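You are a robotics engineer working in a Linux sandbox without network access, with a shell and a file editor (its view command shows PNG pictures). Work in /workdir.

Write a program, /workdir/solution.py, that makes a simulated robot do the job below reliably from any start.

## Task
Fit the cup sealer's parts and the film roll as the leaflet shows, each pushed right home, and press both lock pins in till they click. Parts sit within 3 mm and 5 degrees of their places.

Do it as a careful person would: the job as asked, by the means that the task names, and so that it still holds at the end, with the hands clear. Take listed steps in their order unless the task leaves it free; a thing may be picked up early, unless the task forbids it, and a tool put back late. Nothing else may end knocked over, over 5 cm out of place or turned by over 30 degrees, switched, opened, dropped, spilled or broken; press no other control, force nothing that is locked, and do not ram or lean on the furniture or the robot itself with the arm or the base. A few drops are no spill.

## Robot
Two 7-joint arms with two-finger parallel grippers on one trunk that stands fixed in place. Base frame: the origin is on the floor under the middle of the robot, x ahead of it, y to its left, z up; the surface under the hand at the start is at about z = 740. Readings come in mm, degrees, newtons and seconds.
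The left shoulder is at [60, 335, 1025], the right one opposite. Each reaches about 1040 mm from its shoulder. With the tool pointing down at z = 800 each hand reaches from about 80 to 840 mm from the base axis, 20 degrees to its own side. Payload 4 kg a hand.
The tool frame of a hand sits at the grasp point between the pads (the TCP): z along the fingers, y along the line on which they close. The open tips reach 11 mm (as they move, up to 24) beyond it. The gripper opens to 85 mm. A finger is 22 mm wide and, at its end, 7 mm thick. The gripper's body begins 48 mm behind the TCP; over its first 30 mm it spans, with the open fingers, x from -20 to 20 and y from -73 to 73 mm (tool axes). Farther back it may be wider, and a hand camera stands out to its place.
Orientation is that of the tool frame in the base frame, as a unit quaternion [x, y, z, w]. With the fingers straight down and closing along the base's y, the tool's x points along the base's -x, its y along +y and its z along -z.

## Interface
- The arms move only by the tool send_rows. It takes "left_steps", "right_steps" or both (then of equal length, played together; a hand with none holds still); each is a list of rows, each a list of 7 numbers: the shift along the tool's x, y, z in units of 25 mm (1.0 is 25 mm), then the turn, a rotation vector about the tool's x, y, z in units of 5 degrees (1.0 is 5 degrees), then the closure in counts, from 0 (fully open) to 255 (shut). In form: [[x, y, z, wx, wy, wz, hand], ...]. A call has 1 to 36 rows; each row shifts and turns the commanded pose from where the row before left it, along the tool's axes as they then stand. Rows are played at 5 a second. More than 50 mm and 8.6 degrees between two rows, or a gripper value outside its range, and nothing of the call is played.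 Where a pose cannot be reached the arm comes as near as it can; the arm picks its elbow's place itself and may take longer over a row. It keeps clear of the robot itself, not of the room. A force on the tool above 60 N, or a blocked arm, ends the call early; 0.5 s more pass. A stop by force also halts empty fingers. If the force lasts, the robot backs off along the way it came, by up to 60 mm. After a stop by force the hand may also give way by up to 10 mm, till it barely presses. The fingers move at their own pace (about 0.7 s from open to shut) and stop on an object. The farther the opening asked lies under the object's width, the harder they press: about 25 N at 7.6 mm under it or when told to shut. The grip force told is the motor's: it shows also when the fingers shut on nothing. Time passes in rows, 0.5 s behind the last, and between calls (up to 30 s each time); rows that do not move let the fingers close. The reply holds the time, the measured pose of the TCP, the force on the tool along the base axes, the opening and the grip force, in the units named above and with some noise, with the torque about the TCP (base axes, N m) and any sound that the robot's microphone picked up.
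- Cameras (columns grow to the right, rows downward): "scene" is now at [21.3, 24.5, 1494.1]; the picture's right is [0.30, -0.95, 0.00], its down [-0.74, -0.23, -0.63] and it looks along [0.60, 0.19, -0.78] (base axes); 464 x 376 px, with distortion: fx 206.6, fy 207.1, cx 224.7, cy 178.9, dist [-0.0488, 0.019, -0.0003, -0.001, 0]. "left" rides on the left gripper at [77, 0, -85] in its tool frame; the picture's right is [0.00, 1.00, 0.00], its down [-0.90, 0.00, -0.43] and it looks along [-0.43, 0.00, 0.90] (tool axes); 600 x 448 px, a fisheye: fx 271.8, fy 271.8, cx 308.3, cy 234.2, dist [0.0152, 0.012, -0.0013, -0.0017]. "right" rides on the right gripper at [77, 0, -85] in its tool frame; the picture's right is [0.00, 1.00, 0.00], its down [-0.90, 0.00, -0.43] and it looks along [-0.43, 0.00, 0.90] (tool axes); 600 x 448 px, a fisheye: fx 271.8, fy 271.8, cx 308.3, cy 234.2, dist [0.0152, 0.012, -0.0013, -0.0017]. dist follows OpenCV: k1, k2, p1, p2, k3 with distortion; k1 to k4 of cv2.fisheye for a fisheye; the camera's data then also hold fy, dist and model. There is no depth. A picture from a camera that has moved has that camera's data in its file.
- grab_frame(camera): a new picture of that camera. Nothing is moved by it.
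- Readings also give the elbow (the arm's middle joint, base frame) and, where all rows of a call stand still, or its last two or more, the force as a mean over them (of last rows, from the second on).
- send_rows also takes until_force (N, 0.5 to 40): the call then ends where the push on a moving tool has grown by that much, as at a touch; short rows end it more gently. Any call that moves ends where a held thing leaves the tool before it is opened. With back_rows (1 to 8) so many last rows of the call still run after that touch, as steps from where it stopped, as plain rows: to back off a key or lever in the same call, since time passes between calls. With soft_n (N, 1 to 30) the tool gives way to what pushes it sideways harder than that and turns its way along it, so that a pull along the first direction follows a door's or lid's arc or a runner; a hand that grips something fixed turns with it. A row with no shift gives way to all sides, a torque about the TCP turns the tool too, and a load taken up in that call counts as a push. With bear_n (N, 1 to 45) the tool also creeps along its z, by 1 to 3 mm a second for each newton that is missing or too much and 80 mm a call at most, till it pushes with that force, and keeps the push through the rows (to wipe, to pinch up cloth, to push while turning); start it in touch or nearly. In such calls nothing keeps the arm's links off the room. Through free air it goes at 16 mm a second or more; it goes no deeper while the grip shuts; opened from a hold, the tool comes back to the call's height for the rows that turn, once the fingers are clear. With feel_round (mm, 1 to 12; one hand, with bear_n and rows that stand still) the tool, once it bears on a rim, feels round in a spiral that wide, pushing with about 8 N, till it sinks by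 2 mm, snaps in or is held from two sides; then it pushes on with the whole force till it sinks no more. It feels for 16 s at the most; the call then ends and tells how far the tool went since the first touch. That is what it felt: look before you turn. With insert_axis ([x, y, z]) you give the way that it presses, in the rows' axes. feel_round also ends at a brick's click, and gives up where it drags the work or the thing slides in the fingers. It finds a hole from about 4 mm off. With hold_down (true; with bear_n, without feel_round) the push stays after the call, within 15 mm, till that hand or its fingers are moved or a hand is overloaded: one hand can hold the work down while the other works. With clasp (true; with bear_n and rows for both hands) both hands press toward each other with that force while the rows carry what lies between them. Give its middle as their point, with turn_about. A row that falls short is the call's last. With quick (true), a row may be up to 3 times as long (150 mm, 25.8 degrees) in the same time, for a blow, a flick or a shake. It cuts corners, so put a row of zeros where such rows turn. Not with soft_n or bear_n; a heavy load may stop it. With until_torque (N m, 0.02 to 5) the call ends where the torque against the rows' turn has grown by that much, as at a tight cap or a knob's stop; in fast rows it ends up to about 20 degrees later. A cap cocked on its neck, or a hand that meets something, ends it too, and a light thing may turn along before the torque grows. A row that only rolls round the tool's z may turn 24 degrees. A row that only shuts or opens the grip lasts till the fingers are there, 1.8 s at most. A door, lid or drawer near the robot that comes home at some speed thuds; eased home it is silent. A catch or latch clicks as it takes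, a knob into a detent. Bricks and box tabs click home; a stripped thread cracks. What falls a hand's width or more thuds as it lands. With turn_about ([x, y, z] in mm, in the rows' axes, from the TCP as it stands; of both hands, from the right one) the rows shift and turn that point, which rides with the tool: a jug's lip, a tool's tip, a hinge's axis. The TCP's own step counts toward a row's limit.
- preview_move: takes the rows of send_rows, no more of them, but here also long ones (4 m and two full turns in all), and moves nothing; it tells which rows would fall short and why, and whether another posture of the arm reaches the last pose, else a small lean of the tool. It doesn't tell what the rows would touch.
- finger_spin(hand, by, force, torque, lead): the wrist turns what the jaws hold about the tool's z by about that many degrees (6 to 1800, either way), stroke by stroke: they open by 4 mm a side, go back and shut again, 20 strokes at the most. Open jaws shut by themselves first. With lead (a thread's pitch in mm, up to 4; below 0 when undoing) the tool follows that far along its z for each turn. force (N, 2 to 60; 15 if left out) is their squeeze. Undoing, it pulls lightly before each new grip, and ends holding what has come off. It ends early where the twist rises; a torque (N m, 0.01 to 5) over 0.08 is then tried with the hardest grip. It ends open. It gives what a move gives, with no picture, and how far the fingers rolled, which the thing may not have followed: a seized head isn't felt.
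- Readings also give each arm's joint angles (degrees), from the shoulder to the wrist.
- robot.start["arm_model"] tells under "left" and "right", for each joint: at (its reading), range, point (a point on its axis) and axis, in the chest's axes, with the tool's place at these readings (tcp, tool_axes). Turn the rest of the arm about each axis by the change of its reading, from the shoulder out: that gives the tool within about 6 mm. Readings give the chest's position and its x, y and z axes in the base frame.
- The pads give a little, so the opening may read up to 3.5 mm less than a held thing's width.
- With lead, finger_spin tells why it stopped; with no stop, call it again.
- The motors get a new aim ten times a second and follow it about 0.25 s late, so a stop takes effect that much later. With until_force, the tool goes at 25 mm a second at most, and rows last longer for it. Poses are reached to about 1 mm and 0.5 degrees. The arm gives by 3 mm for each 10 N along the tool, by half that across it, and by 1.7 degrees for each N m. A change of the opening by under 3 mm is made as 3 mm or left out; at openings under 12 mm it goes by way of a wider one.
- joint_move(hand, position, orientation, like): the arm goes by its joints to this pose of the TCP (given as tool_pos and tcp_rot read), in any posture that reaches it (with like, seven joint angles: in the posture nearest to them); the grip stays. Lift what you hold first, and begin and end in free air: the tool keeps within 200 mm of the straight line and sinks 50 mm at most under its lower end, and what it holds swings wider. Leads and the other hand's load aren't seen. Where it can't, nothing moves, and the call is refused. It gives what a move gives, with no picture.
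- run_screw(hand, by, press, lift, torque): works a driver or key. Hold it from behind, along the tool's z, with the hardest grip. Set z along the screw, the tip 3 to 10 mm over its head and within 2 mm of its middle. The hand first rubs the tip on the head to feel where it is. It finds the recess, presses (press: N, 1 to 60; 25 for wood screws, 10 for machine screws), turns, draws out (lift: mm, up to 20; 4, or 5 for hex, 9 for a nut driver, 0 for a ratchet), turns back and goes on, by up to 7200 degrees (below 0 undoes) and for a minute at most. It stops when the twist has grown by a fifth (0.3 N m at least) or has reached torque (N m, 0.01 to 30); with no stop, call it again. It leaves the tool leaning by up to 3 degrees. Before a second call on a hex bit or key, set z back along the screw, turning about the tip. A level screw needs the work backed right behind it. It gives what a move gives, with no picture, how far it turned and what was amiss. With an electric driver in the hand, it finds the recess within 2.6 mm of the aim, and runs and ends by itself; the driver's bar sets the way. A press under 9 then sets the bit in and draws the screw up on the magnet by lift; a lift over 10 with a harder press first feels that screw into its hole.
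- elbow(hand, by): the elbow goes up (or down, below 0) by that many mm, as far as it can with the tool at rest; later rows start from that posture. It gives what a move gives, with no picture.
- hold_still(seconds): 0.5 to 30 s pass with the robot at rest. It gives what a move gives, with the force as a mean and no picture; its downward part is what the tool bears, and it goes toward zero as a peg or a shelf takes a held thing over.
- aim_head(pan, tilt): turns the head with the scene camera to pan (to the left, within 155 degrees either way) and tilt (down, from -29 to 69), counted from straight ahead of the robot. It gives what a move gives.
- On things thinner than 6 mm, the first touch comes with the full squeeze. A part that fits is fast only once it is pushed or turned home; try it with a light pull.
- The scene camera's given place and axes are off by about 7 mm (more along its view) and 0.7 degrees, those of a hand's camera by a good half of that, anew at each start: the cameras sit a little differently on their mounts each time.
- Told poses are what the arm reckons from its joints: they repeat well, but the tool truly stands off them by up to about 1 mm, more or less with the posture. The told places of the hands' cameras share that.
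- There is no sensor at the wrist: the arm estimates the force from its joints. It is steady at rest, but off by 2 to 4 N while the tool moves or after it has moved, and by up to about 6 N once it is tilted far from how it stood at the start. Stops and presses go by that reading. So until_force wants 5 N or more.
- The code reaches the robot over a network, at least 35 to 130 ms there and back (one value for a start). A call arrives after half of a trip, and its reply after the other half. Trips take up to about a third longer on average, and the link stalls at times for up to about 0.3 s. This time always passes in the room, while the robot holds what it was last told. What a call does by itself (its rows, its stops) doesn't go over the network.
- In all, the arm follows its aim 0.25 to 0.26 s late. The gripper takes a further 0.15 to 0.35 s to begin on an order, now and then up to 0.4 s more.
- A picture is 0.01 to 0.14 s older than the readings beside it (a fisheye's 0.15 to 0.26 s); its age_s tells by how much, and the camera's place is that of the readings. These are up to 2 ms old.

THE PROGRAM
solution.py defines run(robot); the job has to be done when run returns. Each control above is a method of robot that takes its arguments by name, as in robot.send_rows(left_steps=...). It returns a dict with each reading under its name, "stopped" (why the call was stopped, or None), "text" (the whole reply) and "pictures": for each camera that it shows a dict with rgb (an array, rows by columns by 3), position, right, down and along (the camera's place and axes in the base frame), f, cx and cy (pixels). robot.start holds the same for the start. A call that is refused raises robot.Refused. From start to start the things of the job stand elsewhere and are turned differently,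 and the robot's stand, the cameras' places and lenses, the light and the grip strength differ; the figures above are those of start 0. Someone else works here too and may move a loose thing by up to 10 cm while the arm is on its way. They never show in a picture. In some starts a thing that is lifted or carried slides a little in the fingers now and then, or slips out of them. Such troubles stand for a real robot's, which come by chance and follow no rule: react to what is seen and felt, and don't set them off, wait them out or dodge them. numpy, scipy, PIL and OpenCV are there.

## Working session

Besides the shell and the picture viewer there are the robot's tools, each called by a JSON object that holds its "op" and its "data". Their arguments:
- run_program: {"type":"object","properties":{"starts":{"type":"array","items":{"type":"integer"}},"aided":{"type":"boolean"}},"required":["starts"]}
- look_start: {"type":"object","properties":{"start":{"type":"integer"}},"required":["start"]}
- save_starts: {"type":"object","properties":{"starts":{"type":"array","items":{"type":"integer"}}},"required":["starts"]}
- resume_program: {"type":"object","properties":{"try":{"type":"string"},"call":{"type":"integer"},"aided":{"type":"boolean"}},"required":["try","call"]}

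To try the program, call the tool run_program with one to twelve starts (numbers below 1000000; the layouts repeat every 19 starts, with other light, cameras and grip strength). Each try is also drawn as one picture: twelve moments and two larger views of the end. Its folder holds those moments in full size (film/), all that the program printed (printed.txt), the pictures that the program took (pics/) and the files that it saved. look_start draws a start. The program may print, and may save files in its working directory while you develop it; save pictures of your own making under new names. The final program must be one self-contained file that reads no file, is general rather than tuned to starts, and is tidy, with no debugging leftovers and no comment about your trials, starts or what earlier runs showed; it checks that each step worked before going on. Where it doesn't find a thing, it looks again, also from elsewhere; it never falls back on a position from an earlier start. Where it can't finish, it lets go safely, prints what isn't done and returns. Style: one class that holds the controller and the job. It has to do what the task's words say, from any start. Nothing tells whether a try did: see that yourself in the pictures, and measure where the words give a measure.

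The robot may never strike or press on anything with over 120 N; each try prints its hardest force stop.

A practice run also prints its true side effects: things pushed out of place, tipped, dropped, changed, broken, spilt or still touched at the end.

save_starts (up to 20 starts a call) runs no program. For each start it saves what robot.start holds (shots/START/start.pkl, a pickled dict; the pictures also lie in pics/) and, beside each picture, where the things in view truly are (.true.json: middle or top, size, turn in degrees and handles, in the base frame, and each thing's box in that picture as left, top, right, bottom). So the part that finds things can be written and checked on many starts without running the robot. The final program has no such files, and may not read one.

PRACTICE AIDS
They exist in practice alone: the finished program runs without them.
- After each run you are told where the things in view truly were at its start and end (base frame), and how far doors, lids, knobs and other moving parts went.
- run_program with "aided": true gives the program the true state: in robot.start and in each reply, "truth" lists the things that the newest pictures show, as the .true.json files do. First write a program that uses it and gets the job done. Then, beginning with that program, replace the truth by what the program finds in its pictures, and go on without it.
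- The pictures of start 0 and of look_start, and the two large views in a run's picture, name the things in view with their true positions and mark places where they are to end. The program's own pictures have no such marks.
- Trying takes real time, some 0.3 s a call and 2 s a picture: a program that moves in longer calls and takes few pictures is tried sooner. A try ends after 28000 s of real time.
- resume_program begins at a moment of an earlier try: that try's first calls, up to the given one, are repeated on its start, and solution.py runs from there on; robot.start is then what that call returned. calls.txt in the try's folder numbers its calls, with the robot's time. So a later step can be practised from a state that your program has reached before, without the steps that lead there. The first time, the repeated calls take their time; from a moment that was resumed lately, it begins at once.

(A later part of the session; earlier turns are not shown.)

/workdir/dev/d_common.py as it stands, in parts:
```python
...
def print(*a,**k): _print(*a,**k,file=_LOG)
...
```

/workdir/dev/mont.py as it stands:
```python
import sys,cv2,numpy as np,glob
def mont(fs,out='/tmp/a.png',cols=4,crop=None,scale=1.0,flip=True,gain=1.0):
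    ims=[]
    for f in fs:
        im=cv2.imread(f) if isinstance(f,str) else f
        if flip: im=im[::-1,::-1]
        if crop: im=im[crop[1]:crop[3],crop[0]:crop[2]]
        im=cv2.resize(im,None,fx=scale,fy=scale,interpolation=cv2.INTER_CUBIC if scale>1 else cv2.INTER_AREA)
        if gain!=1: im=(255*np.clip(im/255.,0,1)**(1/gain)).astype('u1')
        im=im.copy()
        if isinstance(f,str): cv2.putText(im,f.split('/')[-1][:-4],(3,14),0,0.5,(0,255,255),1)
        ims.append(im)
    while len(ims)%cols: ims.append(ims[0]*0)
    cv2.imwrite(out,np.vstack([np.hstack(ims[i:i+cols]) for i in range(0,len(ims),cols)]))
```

```bash
cd /workdir/dev; cat d_common.py tr.py lg.sh fake.py
```

```text
import time, pickle, os, traceback
_LOG=open('log.txt','a',buffering=1)
_print=print
def print(*a,**k): _print(*a,**k,file=_LOG)
np.set_printoptions(precision=2, suppress=True, linewidth=200)
KIND={'cup sealer':'sealer','drip pan':'pan','cup ring':'ring','guide roller':'roller','inner reel disc':'inner disc','sealing film roll':'roll','outer reel disc':'outer disc','take-up spool':'spool','lock pin':'pin'}
def true_things(now):
    tr=now.get('truth') or []; tr=tr['things'] if isinstance(tr,dict) else tr; out=[]
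    for t in tr:
        if t['name'] not in KIND: continue
        c=t['centre']; T=pose((c[0],c[1],t['foot_top_z'][0]))@turn(Z,t['yaw'])
        if t['tilt']>45: T=pose(c)@turn(Z,t['yaw']-90)@turn(Y,90)@shift(0,0,-22.5)
        out.append(SimpleNamespace(kind=KIND[t['name']],pose=T))
    return out
MID={'pan':(0,0,9),'ring':(0,0,11),'roller':(0,0,67.5),'inner disc':(0,0,37.5),'roll':(0,0,65),'outer disc':(0,0,21.5),'spool':(0,0,76.5),'pin':(0,0,22.5)}
class Counting:
    def __init__(s,robot,n=0): s.r=robot; s.n=n; s.start=robot.start; s.Refused=robot.Refused; s.t=0
    def __getattr__(s,name):
        f=getattr(s.r,name)
        def g(**k):
            s.n+=1; t=time.time()
            try: return f(**k)
            except s.Refused as e: print('   REFUSED',name,e); raise
            finally: s.t+=time.time()-t
        return g
_fit=fit_outlines; FITS=[]
def fit_outlines(sights,sigma,reaches=(10,6,3,2),start=None):
    f=_fit(sights,sigma,reaches,start); FITS.append(f); del FITS[:-60]; return f
def fs(f): return f'{f.x} {agreement(f):.2f}/{f.points.sum()}'
PICNO={}
def freeze(o):
    if isinstance(o,View) and id(o.rgb) in PICNO: o=o._replace(rgb=PICNO[id(o.rgb)][0])
    if isinstance(o,tuple) and hasattr(o,'_fields'): return ('__nt',type(o).__name__,[freeze(a) for a in o])
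    if isinstance(o,SimpleNamespace): return ('__ns',freeze(o.__dict__))
    if isinstance(o,(list,tuple)): return type(o)(freeze(a) for a in o)
    if isinstance(o,dict): return {k:freeze(a) for k,a in o.items()}
    return o
def thaw(o):
    if isinstance(o,tuple) and len(o) and isinstance(o[0],str) and o[0]=='__nt': return globals()[o[1]](*[thaw(a) for a in o[2]])
    if isinstance(o,tuple) and len(o) and isinstance(o[0],str) and o[0]=='__ns': return SimpleNamespace(**thaw(o[1]))
    if isinstance(o,(list,tuple)): return type(o)(thaw(a) for a in o)
    if isinstance(o,dict): return {k:thaw(a) for k,a in o.items()}
    return o
class Dev(SealerAssembly):
    def __init__(s,robot,state=None):
        s.npic=0
        if state:
            s.__dict__.update(thaw(pickle.load(open(state,'rb')))); s.robot=Counting(robot,s.robot); s.now=robot.start; s.npic=0
        else: super().__init__(Counting(robot))
        s.t0=time.time(); s.quiet=False
    def log(s,*a): print(f'[{s.robot.n} {s.now["clock"]:.0f}s]',*a)
    def state(s):
        d={k:v for k,v in s.__dict__.items() if k not in('now','first_views')}; d['robot']=s.robot.n; return d
    def save(s,name):
        pickle.dump(freeze(s.state()),open(f'state_{name}.pkl','wb')); s.log('SAVED',name,f'real {time.time()-s.t0:.0f}s robot {s.robot.t:.0f}s')
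    def rec(s,name,*args):
        d=s.state(); d['now']={k:v for k,v in s.now.items() if k not in('pictures','text','arm_model')}
        with open('trace.pkl','ab') as f: pickle.dump(freeze((name,d,args)),f)
    def view_at(s,c,taken):
        v=super().view_at(c,taken); PICNO[id(v.rgb)]=((c,np.asarray(taken['position']).round(1).tolist(),s.npic),v.rgb); s.npic+=1; return v
    def call(s,control,**k):
        try: return super().call(control,**k)
        finally:
            r=s.now['stopped']; h=k.get('hand') or ('left' if 'left_steps' in k else 'right')
            extra={a:b for a,b in s.now.items() if not a.startswith(('left','right','chest','head','stopped')) and a not in('text','pictures','clock','stopped','truth') and b}
            if r or extra or 'bear_n' in k or k.get('until_force',9)!=9:
                rows=np.array(k.get(h+'_steps',[[0]*7])); F=s.force(h)@(s.sealer[:3,:3] if s.sealer is not None else np.eye(3))
                s.log('   ',control[:4],h[0],f'{np.linalg.norm(rows[:,:3].sum(0))*25:.1f}mm',{a[:7]:b for a,b in k.items() if 'steps' not in a and a not in('like','position','orientation','hand','insert_axis')},'F',F.round(1),'at',carry(inverse(s.sealer),s.tool(h)[:3,3]).round(1) if s.sealer is not None else '',f'o {s.opening(h):.1f}','STOP '+str(r)[11:80].replace('the force on the tool changed by as much as was asked','')[:50] if r else '',extra or '')
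    def set_grip(s,h,o):
        super().set_grip(h,o)
        if o==0: s.log('  grip',h,s.opening(h),s.now[h+'_grasp_force'])
    def find_sealer(s,views):
        s.rec('find_sealer',views); super().find_sealer(views)
    def fit_mounts(s,views,T):
        if len(views)>6: s.rec('fit_mounts',views,T)
        r=super().fit_mounts(views,T); f=FITS[-1]; s.log('mounts',len(views),f'{r[2]:.2f}',untwist(r[0])[[0,1,2,5]],*((f.x[6:12],f.x[12:],(f.hits/(f.points+1))) if len(views)>6 else ())); return r
    def find_parts(s,views,*a):
        s.rec('find_parts',views); n=len(s.loose); t=time.time(); super().find_parts(views,*a)
        s.log('found',' | '.join(f'{t.kind} {t.pose[:3,3].round().astype(int)}{"" if t.pose[2,2]>.9 else " LYING"} {t.clear:.2f}' for t in s.loose[n:]),'missing',s.missing(),f'{time.time()-t:.0f}s','leaflet',[untwist(T)[[0,1,5]] for o,T in s.fixtures])
    def track(s,thing,views,before):
        s.rec('track',thing,views); was=thing.pose
        try: return super().track(thing,views,before)
        finally: s.log('  track',thing.kind,(thing.pose-was)[:3,3].round(1),'at',thing.pose[:3,3].round(1),*[f'{agreement(f):.2f}' for f in FITS[-3:]],FITS[-1].points,'err',s.err(thing.kind,thing.pose))
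    def err(s,kind,T,R=np.eye(3)):
        tr=s.now.get('truth') or []; tr=tr['things'] if isinstance(tr,dict) else tr
        c=carry(T,MID[kind]); tt=[t for t in tr if KIND.get(t['name'])==kind]
        if not tt: return ''
        t=min(tt,key=lambda t:np.linalg.norm(t['centre']-c)); return f"{((t['centre']-c)@R).round(1)} {t['tilt']-angle(T[:3,2],Z):.0f}"
    def track_sealer(s,views,load=()):
        s.rec('track_sealer',views,load); FITS.clear()
        try: return super().track_sealer(views,load)
        finally: s.log('  sealer',*[f'{f.x[[0,1,2,5]].round(1)} {agreement(f):.2f}/{f.points.sum()}' for f in FITS])
    def find_sealer_again(s):
        super().find_sealer_again(); s.log('  SEALER AGAIN',untwist(s.sealer)[[0,1,5]],*[f'{agreement(f):.2f}' for f in FITS[-4:]])
    def track_held(s,h,view):
        s.rec('track_held',h,view); r=super().track_held(h,view); s.log('  held','SLID' if r else '','true-est',s.err(s.held[h].kind,s.tool(h)@s.held[h].pose,s.tool(h)[:3,:3])); return r
    def enter(s,h,home,out,rim):
        s.log('  enter rim',rim,'left %.1f'%s.short_of(h,home,out)); super().enter(h,home,out,rim)
    def slide_home(s,h,step,home,out,short=0):
        r=super().slide_home(h,step,home,out,short); s.log('  slid',step.name,'short',short,'left %.1f'%s.short_of(h,home,out),'felt',r); return r
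    def push(s,step):
        s.log('  PUSH',step.name); r=super().push(step); s.log('  pushed',r); return r
    def put_back(s,h):
        s.log('  PUT BACK'); super().put_back(h)
    def plans(s,step):
        t=time.time(); o=super().plans(step)
        if o: p=o[0]; g=p.grasp.pose; s.log(f'PLAN {step.name} {p.hand} cost {p.cost:.0f} tilt {angle(g[:3,2],-Z):.0f} w {p.grasp.width} cam {"up" if g[2,0]>0.01 else "dn"} n={len(o)} {time.time()-t:.1f}s')
        return o
    def route(s,h,goal,*a):
        t=time.time(); w=super().route(h,goal,*a)
        if w is None or time.time()-t>3: s.log('  route',h,w and len(w),s.room(h,np.array([s.joints(h),goal])),f'{time.time()-t:.1f}s')
        return w
    def complete(s,step):
        s.save([a.name for a in STEPS].index(step.name)); r=super().complete(step); s.log('DONE' if r else 'FAILED',step.name); return r
def run(robot):
    d=Dev(robot)
    try: d.run()
    except Exception: print(traceback.format_exc()); _print(traceback.format_exc()[-300:])
    _print(''.join(dict.fromkeys(l for l in open('log.txt') if not l.startswith('[')))[:600])
# offline loader for trace.pkl of a run
import json,pickle,sys,time,glob,os
os.chdir('/tmp')
exec(''.join(open(f'/workdir/dev/{f}.py').read() for f in ('p1_geom','p2_vis','p3_models','p4_job','p5_find','p6_fit','d_common')))
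print=_print
np.set_printoptions(precision=1,suppress=True,linewidth=170)
sys.path.insert(0,'/workdir/dev')
from mont import mont
_P={}
def pics(run):
    if run not in _P:
        _P[run]=[(f[:-5]+'.png',json.load(open(f))) for f in sorted(glob.glob(f'/workdir/runs/{run}/pics/*.json')) if 'true' not in f]
    return _P[run]
def fill(run,o):
    if isinstance(o,View):
        if isinstance(o.rgb,tuple):
            c,p,n=o.rgb
            cand=[(abs(i-n),f,j) for i,(f,j) in enumerate(pics(run)) if f.endswith(c+'.png') and np.abs(np.array(j['position'])-p).max()<0.11]
            _,f,j=min(cand,key=lambda a:a[0]); j=dict(j,rgb=cv2.imread(f)[...,::-1],model='fisheye' if o.fisheye else 'x',dist=o.dist)
            v=rigid(o._replace(rgb=view_of(c,j,o.balls).rgb)); NAMES[id(v.rgb)]=(os.path.basename(f),v.rgb); return v
        return o
    if isinstance(o,(list,tuple)) and not hasattr(o,'_fields'): return type(o)(fill(run,a) for a in o)
    return o
NAMES={}; ALPHA=[0.0]
def rigid(v):
    if v.camera=='scene': return v
    b=v.balls[np.abs(v.balls[:,3]-19)<1e-6]; b=b[:3] if v.camera=='left' else b[-3:]
    R=v.pose[:3,:3]@CAMERA_MOUNT[:3,:3].T; at=b[:,:3].mean(0)+R@(CAMERA_MOUNT[:3,3]+(0,0,66)); assert np.linalg.norm(at-v.pose[:3,3])<4,(at,v.pose)
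    return v._replace(pose=pose(at+ALPHA[0]*(v.pose[:3,3]-at),v.pose[:3,:3]))
def trace(run):
    out=[]
    with open(f'/workdir/runs/{run}/trace.pkl','rb') as f:
        while True:
            try: out.append(pickle.load(f))
            except EOFError: return out
def entry(run,e):
    name,d,args=thaw(e); j=SealerAssembly.__new__(SealerAssembly); j.unseen=[]; j.__dict__.update(d); return name,j,fill(run,args)
def truths(j):
    tr=j.now.get('truth') or []; return tr['things'] if isinstance(tr,dict) else tr
def draw(view,eye,items,scale=2,gain=1.3):
    im=(255*np.clip(view.rgb/255,0,1)**(1/gain)).astype('u1')[...,::-1]; im=cv2.resize(im,None,fx=scale,fy=scale,interpolation=cv2.INTER_CUBIC)
    for solids,T,others,col in items:
        _,px,n,tint,_=outline(view,eye,solids,T,others)
        for p in px: cv2.circle(im,tuple(int(round(a)) for a in ((p+.5)*scale-.5)*8),8,col,-1,cv2.LINE_AA,3)
    return im
#!/bin/bash
# lg.sh run_start from to
sed -n "/$2/,/$3/p" /workdir/runs/$1/log.txt | sed "s/{'until_f': \([0-9]*\)[.0]*}/u\1/; s/ (\(left\|right\) hand): the force on the tool chan.*//; s/  */ /g" | cut -c1-${W:-170} | grep -v "SAVED" | head -${4:-60}
# kinematic stand-in for the robot: tests the planning only
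import json,pickle,sys,time
exec(''.join(open(f'/workdir/dev/{f}.py').read() for f in ('p1_geom','p2_vis','p3_models','p4_job','p5_find','p6_fit','d_common')))
from off import truth,leaflet
print=_print
np.set_printoptions(precision=1,suppress=True,linewidth=170)
class Fake:
    class Refused(Exception): pass
    def __init__(s,n):
        s.start=dict(pickle.load(open(f'/workdir/shots/{n}/start.pkl','rb'))); s.st=dict(s.start); chest=pose(s.st['chest position'],np.transpose(s.st['chest axes']))
        s.arms={h:arm_from(s.st['arm_model'][h],chest) for h in HANDS}; s.job=None; s.worst=99
    def setq(s,h,q):
        T=joint_frames(s.arms[h],q)[2][0]; s.st[h+'_joint angles']=q.tolist(); s.st[h+'_tool_pos']=T[:3,3].tolist(); s.st[h+'_tcp_rot']=Rotation.from_matrix(T[:3,:3]).as_quat().tolist()
    def joint_move(s,hand,position,orientation,like):
        s.st['stopped']=None; s.st['clock']+=0.6+np.abs(np.array(like)-s.st[hand+'_joint angles']).max()/17; s.setq(hand,np.array(like)); return dict(s.st)
    def hold_still(s,seconds): s.st['stopped']=None; s.st['clock']+=seconds+.5; return dict(s.st)
    def aim_head(s,**k): return dict(s.st)
    def send_rows(s,**k):
        s.st['stopped']='touch' if k.get('until_force') in(8,26) and np.linalg.norm((k.get('left_steps') or k['right_steps'])[0][:3])*25<1.31 else None
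        if s.st['stopped']:
            for h in HANDS:
                if h+'_steps' in k: k[h+'_steps']=k[h+'_steps'][:4]
        for h in HANDS:
            if h+'_steps' in k:
                q=np.array([s.st[h+'_joint angles']]); T=joint_frames(s.arms[h],q)[2][0]
                for r in k[h+'_steps']:
                    assert np.linalg.norm(r[:3])<=2 and np.linalg.norm(r[3:6])<=(1.72 if np.abs(r[:5]).max()>1e-6 else 4.8),r
                    T=T@twist(np.array(r[:6])*(25,25,25,5,5,5)); q,m=follow(s.arms[h],q,T[None],3); s.st['clock']+=.2
                    if m[0]>2 or slack(s.arms[h],q)[0]<-5: print('   !! row',m,slack(s.arms[h],q))
                s.setq(h,q[0]); s.st['clock']+=.6; o=85.4*(1-r[6]/255)
                s.st[h+'_opening']=s.width if r[6]==255 and s.width else o
        return dict(s.st)
    width=0
if __name__=='__main__':
  class F(Dev):
    def picture(s,c): s.call('hold_still',seconds=.5); s.pics+=1; return 1
    pics=0
    def save(s,n): pass
    def find_sealer(s,v): s.sealer=[T for k,T in tr if k=='sealer'][0]
    def find(s,*a): return [SimpleNamespace(pose=leaflet(n))]
    def find_parts(s,v): s.loose=[SimpleNamespace(kind=k,pose=T) for k,T in tr if k!='sealer']; print(' surveyed',len(v),s.pics,s.now['clock'])
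    def fit_mounts(s,v,T): return T,s.mounts,1
    def track(s,t,v,b): return 1
    def track_held(s,h,v): pass
    def find_sealer_again(s): s.sealer_state="checked"; [s.park(h) for h in HANDS]; print("  turned",untwist(s.sealer)[[0,1,5]])
    def track_sealer(s,v,l=()): return s.sealer
    def call(s,c,**k): return SealerAssembly.call(s,c,**k)
    def set_grip(s,h,o): SealerAssembly.set_grip(s,h,o)
    def enter(s,*a): return SealerAssembly.enter(s,*a)
    def slide_home(s,*a): return SealerAssembly.slide_home(s,*a)
    def pick(s,p):
        s.robot.r.width=p.grasp.width; e=untwist(inverse(joint_frames(s.arms[p.hand],p.posture)[2][0])@shift(z=100)@p.thing.pose@turn(Z,p.spin)@p.grasp.pose)
        if np.abs(e).max()>1: print("ERR",e,p.posture)
        super().pick(p)
    def push(s,step):
        s.robot.r.width=0; r=SealerAssembly.push(s,step)
        if not r: print('    PUSH',step.name,r)
        return r
    def seat(s,step,felt): return super().seat(step,felt and len(sys.argv)>0 and not os.environ.get('PUSH'))
    def log(s,*a):
        if a[0]!='DONE': Dev.log(s,*a)
  for n in map(int,sys.argv[1:]):
    print('layout',n); tr=truth(n); d=F(Fake(n))
    try: d.run()
    except RuntimeError as e: print('CRASH',e)
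    print('clock',d.now['clock'],'calls',d.robot.n,'pics',d.pics)
```

```bash
cd /workdir/dev; for s in 19 29 30 32 33 35 25 27; do echo "== $s"; grep -v '^\[' ../runs/012_start$s/log.txt | uniq -c | cut -c1-120 | head -14; done; echo; ./lg.sh 012_start19 "PLAN left lock" "FAILED" 45
```

```text
== 19
      1 drip pan: the sealer may have been shifted
      6    REFUSED joint_move it found no way there; nothing moved
      1 left guide roller: the left hand finds no way to the place of the left guide roller
      6    REFUSED joint_move it found no way there; nothing moved
      1 left guide roller: the left hand finds no way to the place of the left guide roller
      6    REFUSED joint_move it found no way there; nothing moved
      1 left guide roller: the left hand finds no way to the place of the left guide roller
      6    REFUSED joint_move it found no way there; nothing moved
      1 left guide roller: the left hand finds no way to the place of the left guide roller
      1 film roll: the sealer may have been shifted
      8 left lock pin: it is not right home
      1 Not done: left lock pin, right lock pin
== 29
      1 left lock pin: the pin is not on the sealer
      8 right lock pin: no hand finds a way to pick it and fit it
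      1 Not done: right lock pin
== 30
      1 drip pan: the sealer may have been shifted
      8 cup ring: no hand finds a way to pick it and fit it
      1 Not done: cup ring, left guide roller, right guide roller, inner reel disc, film roll, outer reel disc, take-up 
== 32
      6    REFUSED joint_move it found no way there; nothing moved
      1 right guide roller: the left hand finds no way to the place of the right guide roller
      6    REFUSED joint_move it found no way there; nothing moved
      1 right guide roller: the left hand finds no way to the place of the right guide roller
      3    REFUSED joint_move it found no way there; nothing moved
      2 inner reel disc: the inner disc stands otherwise than planned for
      1 film roll: the roll is not on the sealer
      6 film roll: the right hand met something on its way
      1 film roll: the roll is no longer where it was seen
      1 Not done: film roll, outer reel disc, take-up spool, left lock pin, right lock pin
== 33
      1 drip pan: the sealer may have been shifted
      8 inner reel disc: the inner disc stands otherwise than planned for
      1 Not done: inner reel disc, film roll, outer reel disc, take-up spool, left lock pin, right lock pin
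== 35
      1 drip pan: the sealer may have been shifted
      2 left guide roller: the right hand finds no way to the place of the left guide roller
      1 film roll: the roll is not on the sealer
      7 film roll: no hand finds a way to pick it and fit it
      1 Not done: film roll, outer reel disc, take-up spool, left lock pin, right lock pin
== 25
      1 inner reel disc: the inner disc is not on the sealer
      1 film roll: the sealer may have been shifted
      1 film roll: the roll slipped out of the left hand
      1 film roll: the roll is no longer where it was seen
      5 film roll: the left hand met something on its way
      1 Not done: film roll, outer reel disc, take-up spool, left lock pin, right lock pin
== 27
      1 drip pan: the sealer may have been shifted
      3    REFUSED joint_move it found no way there; nothing moved
      1 drip pan: the right hand finds no way to the place of the drip pan
      6 drip pan: no hand finds a way to pick it and fit it
      1 Not done: drip pan, cup ring, left guide roller, right guide roller, inner reel disc, film roll, outer reel disc

[714 1229s] PLAN left lock pin left cost 50 tilt 30 w 16 cam up n=16 2.5s
[718 1238s] track pin [ 1.5 1. -2.5] at [273. 257.7 740. ] 0.76 0.55 0.76 [17] err [-0.9 -0.7 -0.5] -0
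[724 1245s] track pin [-0.2 -0.3 -0. ] at [272.8 257.4 740. ] 0.89 0.65 0.89 [17 23] err [-0.7 -0.4 -0.5] -0
[730 1250s] track pin [-0.2 -0.1 -0. ] at [272.6 257.4 740. ] 0.91 0.72 0.93 [23 28] err [-0.6 -0.4 -0.5] -0
[735 1256s] grip left 15.7 25.4
[741 1262s] held true-est [ 0.8 -0.2 0.4] 1
[745 1269s] held true-est [0.1 0.9 0.9] 1
[745 1269s] sealer [-0.6 -0.4 -0.2 0. ] 0.81/279
[750 1274s] held true-est [0.4 1.2 0.2] 1
[750 1274s] sealer [-0.1 0. -0.3 0.1] 0.78/525
[756 1280s] held true-est [0. 0.9 0.8] 1
[756 1280s] sealer [ 0.2 -0. -0.2 0.1] 0.72/518
[757 1281s] enter rim 21.5 left 26.5
[758 1283s] send l 12.0mm u6 F [-1.6 -2.8 -1.5] at [-117.8 -47.2 296.5] o 15.7 
[759 1284s] send l 7.5mm u26 F [-0.6 -2. 2.7] at [-117.7 -47.1 292.5] o 15.7 
[759 1284s] slid left lock pin short 0 left 9.5 felt False
[762 1289s] PUSH left lock pin
[763 1291s] grip left 0.0 20.9
[767 1298s] sealer [ 0. 0.3 0. -0.1] 0.83/140
[772 1304s] send l 34.3mm u26 F [ 0.6 -0.7 4.7] at [-120.4 -43.3 307.2] o 0.0 
[772 1304s] slid left lock pin short 0 left 9.7 felt False
[773 1305s] pushed False
left lock pin: it is not right home
[773 1305s] PUSH left lock pin
[774 1306s] grip left 0.0 21.1
[777 1309s] sealer [ 0. 0.1 0.1 -0. ] 0.79/140
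[782 1315s] send l 33.6mm u26 F [-0.4 -2.1 5. ] at [-120.3 -43.8 307.1] o 0.0 
[782 1315s] slid left lock pin short 0 left 9.5 felt False
[783 1316s] pushed False
left lock pin: it is not right home
[783 1316s] PUSH left lock pin
[784 1318s] grip left 0.0 21.1
[787 1320s] sealer [ 0.1 0.2 0. -0. ] 0.81/139
[792 1326s] send l 34.0mm u26 F [ 0.1 -1.6 5.2] at [-120.5 -43.2 307.5] o 0.0 
[792 1326s] slid left lock pin short 0 left 10.0 felt False
[793 1328s] pushed False
left lock pin: it is not right home
[793 1328s] PUSH left lock pin
[794 1329s] grip left 0.0 20.8
[797 1331s] sealer [ 0.1 -0.2 0.1 -0. ] 0.82/139
[802 1337s] send l 34.5mm u26 F [-0.5 -1.4 4.7] at [-120.2 -43.5 307. ] o 0.0 
[802 1337s] slid left lock pin short 0 left 9.4 felt False
[803 1338s] pushed False
left lock pin: it is not right home
[803 1338s] PUSH left lock pin
```

```bash
cd /workdir/runs/012_start19; ls | head -30; grep -n -E "^ *(757|758|759|771|772)\b" calls.txt | cut -c1-400; cd ../../dev; ./lg.sh 012_start29 "PLAN left lock" "FAILED" 30
```

```text
calls.txt
film
film.png
log.txt
pics
printed.txt
solution.py
state_0.pkl
state_1.pkl
state_2.pkl
state_3.pkl
state_4.pkl
state_5.pkl
state_6.pkl
state_7.pkl
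state_8.pkl
trace.pkl
757:757 1312.3 s send_rows
758:758 1314.8 s send_rows
759:759 1316.2 s send_rows
771:771 1330.0 s joint_move
772:772 1331.1 s hold_still
[528 860s] PLAN left lock pin left cost 50 tilt 15 w 16 cam up n=36 3.3s
[537 883s] track pin [ 3.4 -0.8 -3. ] at [332.5 283.8 740. ] 0.73 0.65 0.68 [18] err [-2.5 -0.8 5.5] -0
[543 889s] track pin [ 0. -0.2 0. ] at [332.5 283.6 740. ] 0.83 0.78 0.83 [18 25] err [-2.5 -0.6 5.5] -0
[549 894s] track pin [-1.6 -1.1 5.9] at [331. 282.5 746. ] 0.69 0.80 0.66 [25 35] err [-1. 0.5 -0.5] -0
[554 899s] grip left 15.5 27.3
[560 904s] held true-est [-0.6 0.7 -0. ] -0
[565 917s] held true-est [-1.9 -1. -0.1] -0
[565 917s] sealer [1.9 0.5 0.3 0.1] 0.75/283
[571 922s] held true-est [-1.3 -0.2 0.4] -0
[571 922s] sealer [ 0.2 -0.1 0.4 0.1] 0.73/539
[577 927s] held true-est [-2.1 -0.8 0.7] -0
[577 927s] sealer [-0.1 -0.4 0.3 0.1] 0.70/502
[581 930s] enter rim 21.5 left 26.6
[582 933s] send l 12.1mm u6 F [0.5 0.9 1. ] at [-117.7 -43.4 304.6] o 15.5 STOP row 9
[583 934s] send l 6.8mm u6 F [-0.2 0.7 1.9] at [-117.6 -43.3 304.6] o 15.5 STOP row 5
[584 944s] send l 0.0mm {'bear_n': 7, 'feel_ro': 2.5} F [-1.1 1.2 1.5] at [-125.5 -42.3 298.9] o 15.5 STOP row 3 (left hand): it sank and bears again, or is {'the left to
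[586 946s] send l 11.8mm u26 F [-2.3 3.5 16.5] at [-125.7 -40. 296.4] o 15.5 
[586 946s] slid left lock pin short 0 left 13.1 felt False
[587 948s] send l 0.0mm {} F [-0.3 2.6 1.2] at [-125.9 -40.3 296. ] o 25.7 {'heard': 'thud'}
[589 950s] PUSH left lock pin
[590 952s] grip left 0.0 21.8
[593 956s] sealer [ 0.2 0.5 -0. -0. ] 0.71/109
[598 962s] send l 36.8mm u26 F [-0.2 2. 0.8] at [-117.2 -42.9 303.2] o 0.0 
[599 968s] send l 37.7mm u26 F [ 0.7 -2.4 10.7] at [-116.6 -42.8 271.9] o 0.0 
[599 968s] slid left lock pin short 0 left -25.6 felt False
left lock pin: the pin is not on the sealer
[610 990s] found pin [636 142 751] LYING 0.50 missing [] 3s leaflet [array([622.08, 445.24, -4.75])]
[610 990s] PLAN left lock pin left cost 61 tilt 15 w 16 cam up n=16 2.0s
[614 1001s] track pin [ 1.1 -1.9 -2.6] at [263.5 349.4 740. ] 0.81 0.76 0.81 [17] err [-2.5 0.6 5.5] -0
[620 1007s] track pin [-0.3 0.1 6. ] at [263.2 349.5 746. ] 0.77 0.91 0.77 [17 23] err [-2.2 0.5 -0.5] -0
```

```bash
cd /workdir/dev; ./lg.sh 012_start30 "mounts" "FAILED" 32 | grep -v "track\|held"; W=200 ./lg.sh 012_start33 "PLAN inner" "FAILED" 12;  ./lg.sh 012_start35 "PLAN film" "FAILED" 45
```

```text
[10 18s] mounts 4 0.57 [470.69 98.61 742.47 1.04]
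[10 18s] mounts 4 0.24 [ 482.99 100.15 735.78 -178.51]
[10 18s] mounts 4 0.18 [493.42 112.87 737.65 19.15]
[37 100s] mounts 10 0.75 [473.99 99.88 739.78 1.18] [ 3.54 -7.38 -4.32 0.15 0.1 0.31] [ 0.72 3.45 5.88 -0.07 0.07 0.11] [0.74 0.73 0.77 0.75 0.78 0.78 0.58 0.79 0.77 0.79
[37 100s] found spool [ 767 -271 742] 0.73 | outer disc [350 520 745] 0.74 | pan [ 398 -144 746] 0.91 | inner disc [550 479 745] 0.74 | pin [293 279 742] 0.55 | pin [395 
[37 100s] PLAN drip pan right cost 89 tilt 18 w 40 cam up n=1 3.5s
[60 161s] grip right 39.9 26.0
[74 184s] sealer [-0.3 1. 0.3 0. ] 0.95/162
[80 194s] sealer [ 0.3 -0.6 -0.4 0.1] 0.51/285
drip pan: the sealer may have been shifted
[105 248s] SEALER AGAIN [474.1 99.86 1.25] 0.67 0.67 0.67 0.23
[109 274s] sealer [-0.1 0.1 -0.1 -0. ] 0.83/26
[115 284s] sealer [-0.1 0.1 -0.4 -0. ] 0.56/275
[119 287s] enter rim 8.0 left 15.8
[120 290s] send r 14.8mm u6 F [0.6 0.6 2.1] at [ -0.4 -159.1 45.4] o 39.9 
[121 292s] send r 6.3mm u5 F [0.8 1.3 0.9] at [ -0.1 -158.7 43. ] o 39.9 STOP row 6
[123 293s] send r 3.1mm u8 F [1.2 1.3 1.1] at [ -0.3 -156.4 44. ] o 39.9 
[124 296s] send r 20.1mm u8 F [1.8 1. 0.3] at [ -0.7 -151.3 43.6] o 39.9 STOP row 10
[124 296s] slid drip pan short 0 left 1.0 felt True
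[127 301s] DONE drip pan
cup ring: no hand finds a way to pick it and fit it
cup ring: no hand finds a way to pick it and fit it
cup ring: no hand finds a way to pick it and fit it
cup ring: no hand finds a way to pick it and fit it
[323 590s] PLAN inner reel disc left cost 75 tilt 60 w 4 cam dn n=3 1.6s
[324 595s] join r 0.0mm {} F [-1.9 0.5 0.4] at [ 64.4 -112.7 256.2] o 13.2 {'stops so far': '1, the hardest at 60 N'}
[325 598s] join r 0.0mm {} F [ 0.2 -2.2 -1.6] at [-35.6 -92.4 206.1] o 13.2 {'stops so far': '1, the hardest at 60 N'}
[326 601s] join r 0.0mm {} F [-1.3 -0.8 -2. ] at [ -71.4 -117.4 248.4] o 13.2 {'stops so far': '1, the hardest at 60 N'}
[327 604s] join r 0.0mm {} F [-1. -2.5 -2.2] at [ 126.7 -166. 266.6] o 13.2 {'stops so far': '1, the hardest at 60 N'}
[328 607s] join r 0.0mm {} F [-2.7 -1.3 -1.6] at [ 653.7 -174.6 476.1] o 13.2 {'stops so far': '1, the hardest at 60 N'}
[329 609s] send l 0.0mm {} F [0.8 0.9 0.7] at [-466.1 -139.6 474.6] o 20.1 {'stops so far': '1, the hardest at 60 N'}
[330 612s] join l 0.0mm {} F [0.8 2.1 1.9] at [-446.4 -19. 257.6] o 20.1 {'stops so far': '1, the hardest at 60 N'}
[331 615s] join l 0.0mm {} F [3.3 0.2 2.7] at [-424.1 28.4 173.6] o 20.1 {'stops so far': '1, the hardest at 60 N'}
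[332 616s] hold r 0.0mm {'seconds': 0.5} F [-2.1 -0.7 -0.5] at [ 653.5 -174.2 475.8] o 13.2 {'stops so far': '1, the hardest at 60 N'}
[333 616s] track inner disc [ 0.4 -0. 0.4] at [500.4 480.5 746.1] 0.20 0.85 0.85 [117] err [ 0.6 -0.5 -0.6] -0
[334 619s] send l 54.8mm u9 F [2.4 0.5 4.1] at [-424.1 29.5 118. ] o 20.1 {'stops so far': '1, the hardest at 60 N'}
[425 777s] PLAN film roll left cost 109 tilt 35 w 13.2 cam up n=8 2.7s
[430 788s] track roll [ 0.4 -0.5 0.4] at [515.2 309.8 746.9] 0.48 0.92 0.92 [288] err [ 0.4 0. -0.9] -0
[436 795s] track roll [0.1 0.1 0.2] at [515.4 309.9 747.1] 0.49 0.92 0.92 [285 348] err [ 0.4 -0.1 -1.1] -0
[442 800s] track roll [ 0.2 0.2 -0.2] at [515.6 310.1 746.9] 0.45 0.92 0.91 [345 403] err [ 0.3 -0.1 -0.9] -0
[447 805s] grip left 13.3 29.1
[453 811s] held true-est [-0.7 0.4 1.2] -0
[460 824s] held true-est [-0.3 -0.3 0.6] -1
[460 824s] sealer [-0.3 0.1 -0.1 -0. ] 0.74/129
[464 827s] held true-est [ 0.7 -0.7 1. ] -1
[464 827s] sealer [-0. 0.1 -0.1 -0. ] 0.74/213
[468 831s] enter rim 173.0 left 180.1
[469 833s] send l 14.1mm u6 F [-3.7 1.2 -2.6] at [-133.6 -177.5 278.3] o 13.6 
[470 841s] send l 141.1mm u8 F [-4.4 -1.5 -2.9] at [-133.2 -35.3 278.7] o 13.3 
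[470 841s] slid film roll short 25 left 23.8 felt False
[473 847s] send l 165.7mm {} F [-1.9 2.4 0.6] at [-134.4 -218.7 278.7] o 26.9 {'heard': 'thud, thud'}
[473 847s] PUSH film roll
[474 850s] send l 0.0mm {} F [-2.3 2.5 0.6] at [-134.6 -218.5 278.6] o 78.4 {'heard': 'thud, thud, thud, thud'}
[477 853s] sealer [ 0.3 -0.1 0.1 0.1] 0.81/270
[482 860s] send l 67.8mm u8 F [-2.9 -0.2 0.5] at [-118.8 -37.8 240.3] o 78.4 
[483 864s] send l 19.2mm u8 F [-3.6 1. 0.7] at [-119.2 -19.4 239.7] o 78.4 
[483 864s] slid film roll short 0 left -13.2 felt False
film roll: the roll is not on the sealer
[495 890s] found roll [820 -87 791] LYING 0.47 missing [] 3s leaflet [array([745.55, 397.09, -1.1 ])]
film roll: no hand finds a way to pick it and fit it
film roll: no hand finds a way to pick it and fit it
film roll: no hand finds a way to pick it and fit it
film roll: no hand finds a way to pick it and fit it
film roll: no hand finds a way to pick it and fit it
film roll: no hand finds a way to pick it and fit it
film roll: no hand finds a way to pick it and fit it
[495 890s] FAILED film roll
```

```bash
cd /workdir/dev; ./lg.sh 012_start35 "PLAN inner" "DONE inner" 45 | grep -v track; ls ../runs/012_start35/pics | grep -v json | sed -n '60,90p' | tr '\n' ' '; tail -12 ../runs/012_start35/printed.txt | cut -c1-300;  ./lg.sh 012_start33 "PLAN inner" "FAILED" 100 | grep -v "stops so" | head -12; grep -n "60 N" ../runs/012_start33/log.txt | head -2 | cut -c1-250
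```

```text
[360 672s] PLAN inner reel disc left cost 56 tilt 45 w 4 cam up n=7 1.3s
[386 713s] grip left 3.8 25.6
[392 718s] held true-est [-0.2 0.2 1. ] -0
[397 727s] held true-est [-0.3 -0.4 1.6] 0
[397 727s] sealer [-0.2 0. -0. -0.1] 0.75/330
[403 733s] held true-est [0.1 0.1 1.3] -0
[403 733s] sealer [ 0. 0.3 -0.1 -0.1] 0.76/644
[407 736s] enter rim 178.0 left 185.0
[408 739s] send l 14.0mm u6 F [-4.7 -1.2 -0. ] at [-117.2 -121.8 281.7] o 3.8 
[409 746s] send l 141.3mm u8 F [-1.5 -1.7 -0.1] at [-117.6 20.7 281.9] o 3.8 
[410 748s] send l 23.5mm u8 F [-3.4 -1.9 1.5] at [-117.4 44.3 281.9] o 3.8 
[411 750s] send l 18.7mm u8 F [-3.2 -2.5 0.7] at [-117.4 47.4 282.1] o 3.8 STOP row 6
[411 750s] slid inner reel disc short 0 left 1.6 felt True
[414 757s] PUSH inner reel disc
[418 762s] sealer [ 0.1 0.1 0.1 -0. ] 0.66/479
[423 771s] send l 115.6mm u8 F [-1.4 -1.9 -0.7] at [-118.3 14.4 249.7] o 20.6 
[424 774s] send l 20.6mm u8 F [-4.3 -3.3 -0.6] at [-118.5 20.2 250. ] o 20.6 STOP row 8
[424 774s] slid inner reel disc short 0 left 0.8 felt True
[425 777s] pushed True
[425 777s] DONE inner reel disc
432_left.png 437_left.png 443_left.png 459_left.png 472_left.png 478_left.png 484_left.png 491_left.png 495_left.png 503_left.png 507_left.png 520_left.png 532_left.png 538_right.png drip pan: the sealer may have been shifted
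left guide roller: the right hand finds no way to the place of the left guide roller
film roll: the roll is not on the sealer
film roll: no hand finds a way to pick it and fit it
Not done: film roll, outer reel disc, take-up spool, left lock pin, right lock pin

[323 590s] PLAN inner reel disc left cost 75 tilt 60 w 4 cam dn n=3 1.6s
[333 616s] track inner disc [ 0.4 -0. 0.4] at [500.4 480.5 746.1] 0.20 0.85 0.85 [117] err [ 0.6 -0.5 -0.6] -0
[339 622s] track inner disc [0. 0. 0.] at [500.4 480.6 746.1] 0.24 0.81 0.81 [117 154] err [ 0.5 -0.6 -0.6] -0
[345 628s] track inner disc [ 0.2 -0.1 -0.1] at [500.6 480.5 746.1] 0.16 0.85 0.85 [153 90] err [ 0.3 -0.5 -0.6] -0
inner reel disc: the inner disc stands otherwise than planned for
[347 632s] PLAN inner reel disc left cost 59 tilt 60 w 4 cam dn n=3 1.2s
[351 637s] track inner disc [-0.4 -0.2 -0.1] at [500.3 480.3 746. ] 0.23 0.75 0.75 [117] err [ 0.6 -0.3 -0.5] -0
inner reel disc: the inner disc stands otherwise than planned for
[353 640s] PLAN inner reel disc left cost 60 tilt 60 w 4 cam dn n=3 0.9s
[361 657s] track inner disc [ 0. -0.3 0.1] at [500.3 480. 746. ] 0.68 0.83 0.83 [49] err [ 0.6 -0.1 -0.5] -0
[367 663s] track inner disc [0.1 0.1 0.2] at [500.4 480.1 746.2] 0.50 0.84 0.85 [49 68] err [ 0.5 -0.1 -0.7] -0
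inner reel disc: the inner disc stands otherwise than planned for
19:[117 288s]     join l 0.0mm {} F [ -2.4 -26.4 -16.9] at [-214.7  176.8  713.4] o 39.9 STOP ft hand): the force on the tool passed its limit a {'stops so far': '1, the hardest at 60 N'}
20:[118 293s]     join l 0.0mm {} F [2.1 0.5 1. ] at [-48.3 165.2 637.5] o 39.9  {'stops so far': '1, the hardest at 60 N'}
```

```bash
cd /workdir/dev; python3 -c "
from mont import mont
R='/workdir/runs/012_start35/pics/'
import glob
print(sorted(x.split('/')[-1] for x in glob.glob(R+'4[5-9]*.png')))
mont([R+f for f in ('459_left.png','472_left.png','478_left.png','491_left.png')],'/tmp/a.png',2)
"; ls ../runs/012_start35/film; sed -n '95,125p' ../runs/012_start33/log.txt | grep -v "stops so" | head -3; sed -n '8,24p' ../runs/012_start33/log.txt | cut -c1-200
```

```text
['459_left.png', '472_left.png', '478_left.png', '484_left.png', '491_left.png', '495_left.png']
00_0s.png
01_52s.png
02_87s.png
03_113s.png
04_167s.png
05_209s.png
06_281s.png
07_371s.png
08_480s.png
09_592s.png
10_735s.png
11_890s.png
[186 378s]   held  true-est [-1.1 -0.2  4.4] 2
[186 378s]   sealer [0.1 0.  0.4 0. ] 0.76/864
[190 381s]   enter rim 10 left 16.8
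[49 152s]   track pan [0.2 0.7 2. ] at [ 347.8 -142.4  746.3] 0.64 0.88 0.86 [122] err [ 0.2 -0.6 -0.3] -0
[55 159s]   track pan [ 0.  -0.1  0.1] at [ 347.8 -142.5  746.4] 0.60 0.86 0.82 [122 163] err [ 0.2 -0.5 -0.4] -0
[61 164s]   track pan [ 0.1 -0.1 -0.4] at [ 347.9 -142.6  746. ] 0.81 0.85 0.86 [163 197] err [ 0.1 -0.5  0. ] -0
[66 169s]   grip left 39.9 29.5
[72 174s]   held  true-est [-0.1 -0.1  0.7] -0
[76 181s]   held  true-est [ 0.3 -0.   0.4] -0
[76 181s]   sealer [-0.1  0.5  0.7  0. ] 0.93/178
[82 190s]   held  true-est [ 0.8 -0.1  1. ] -0
[82 190s]   sealer [-0.1 -0.3  0.5  0. ] 0.53/331
drip pan: the sealer may have been shifted
[114 262s]   SEALER AGAIN [483.3   99.68 -88.46] 0.50 0.49 0.15 0.15
[117 288s]     join l 0.0mm {} F [ -2.4 -26.4 -16.9] at [-214.7  176.8  713.4] o 39.9 STOP ft hand): the force on the tool passed its limit a {'stops so far': '1, the hardest at 60 N'}
[118 293s]     join l 0.0mm {} F [2.1 0.5 1. ] at [-48.3 165.2 637.5] o 39.9  {'stops so far': '1, the hardest at 60 N'}
[119 296s]     join l 0.0mm {} F [1.9 0.2 0.5] at [ 90.9 114.9 540.1] o 39.9  {'stops so far': '1, the hardest at 60 N'}
[120 299s]     join l 0.0mm {} F [ 0.9  0.6 -0.1] at [191.8 -22.1 326.2] o 39.9  {'stops so far': '1, the hardest at 60 N'}
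[121 301s]     join l 0.0mm {} F [ 1.3  0.3 -0.4] at [ 161.  -172.3  141.4] o 39.9  {'stops so far': '1, the hardest at 60 N'}
[122 303s]     join l 0.0mm {} F [2.7 1.4 0. ] at [ 134.7 -160.5   78.6] o 39.9  {'stops so far': '1, the hardest at 60 N'}
```

View /tmp/a.png

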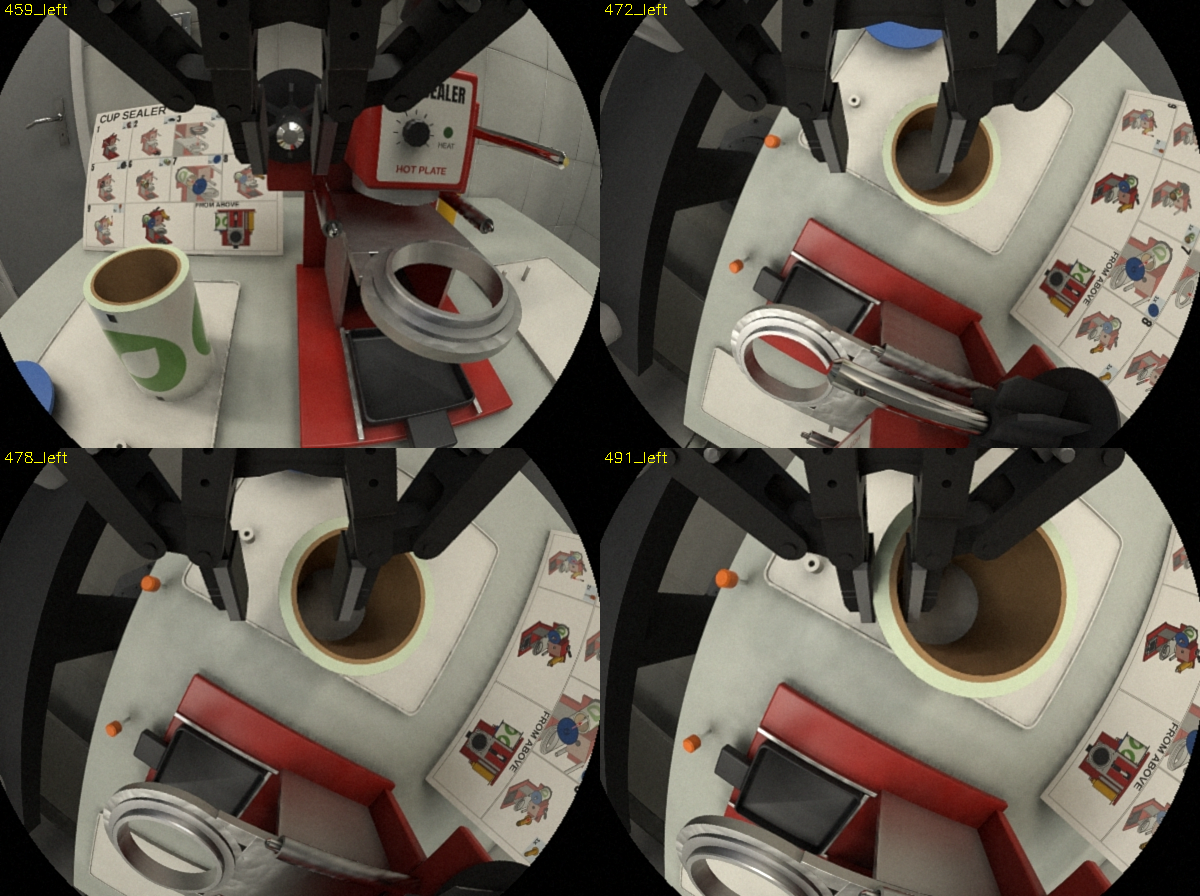

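```bash
cd /workdir/dev; python3 -c "
from mont import mont
R='/workdir/runs/012_start35/pics/'
mont([R+f for f in ('495_left.png','503_left.png','507_left.png','520_left.png')],'/tmp/a.png',2)
"; sed -n '508,521p' ../runs/012_start35/calls.txt
```

```text
(no output)
```

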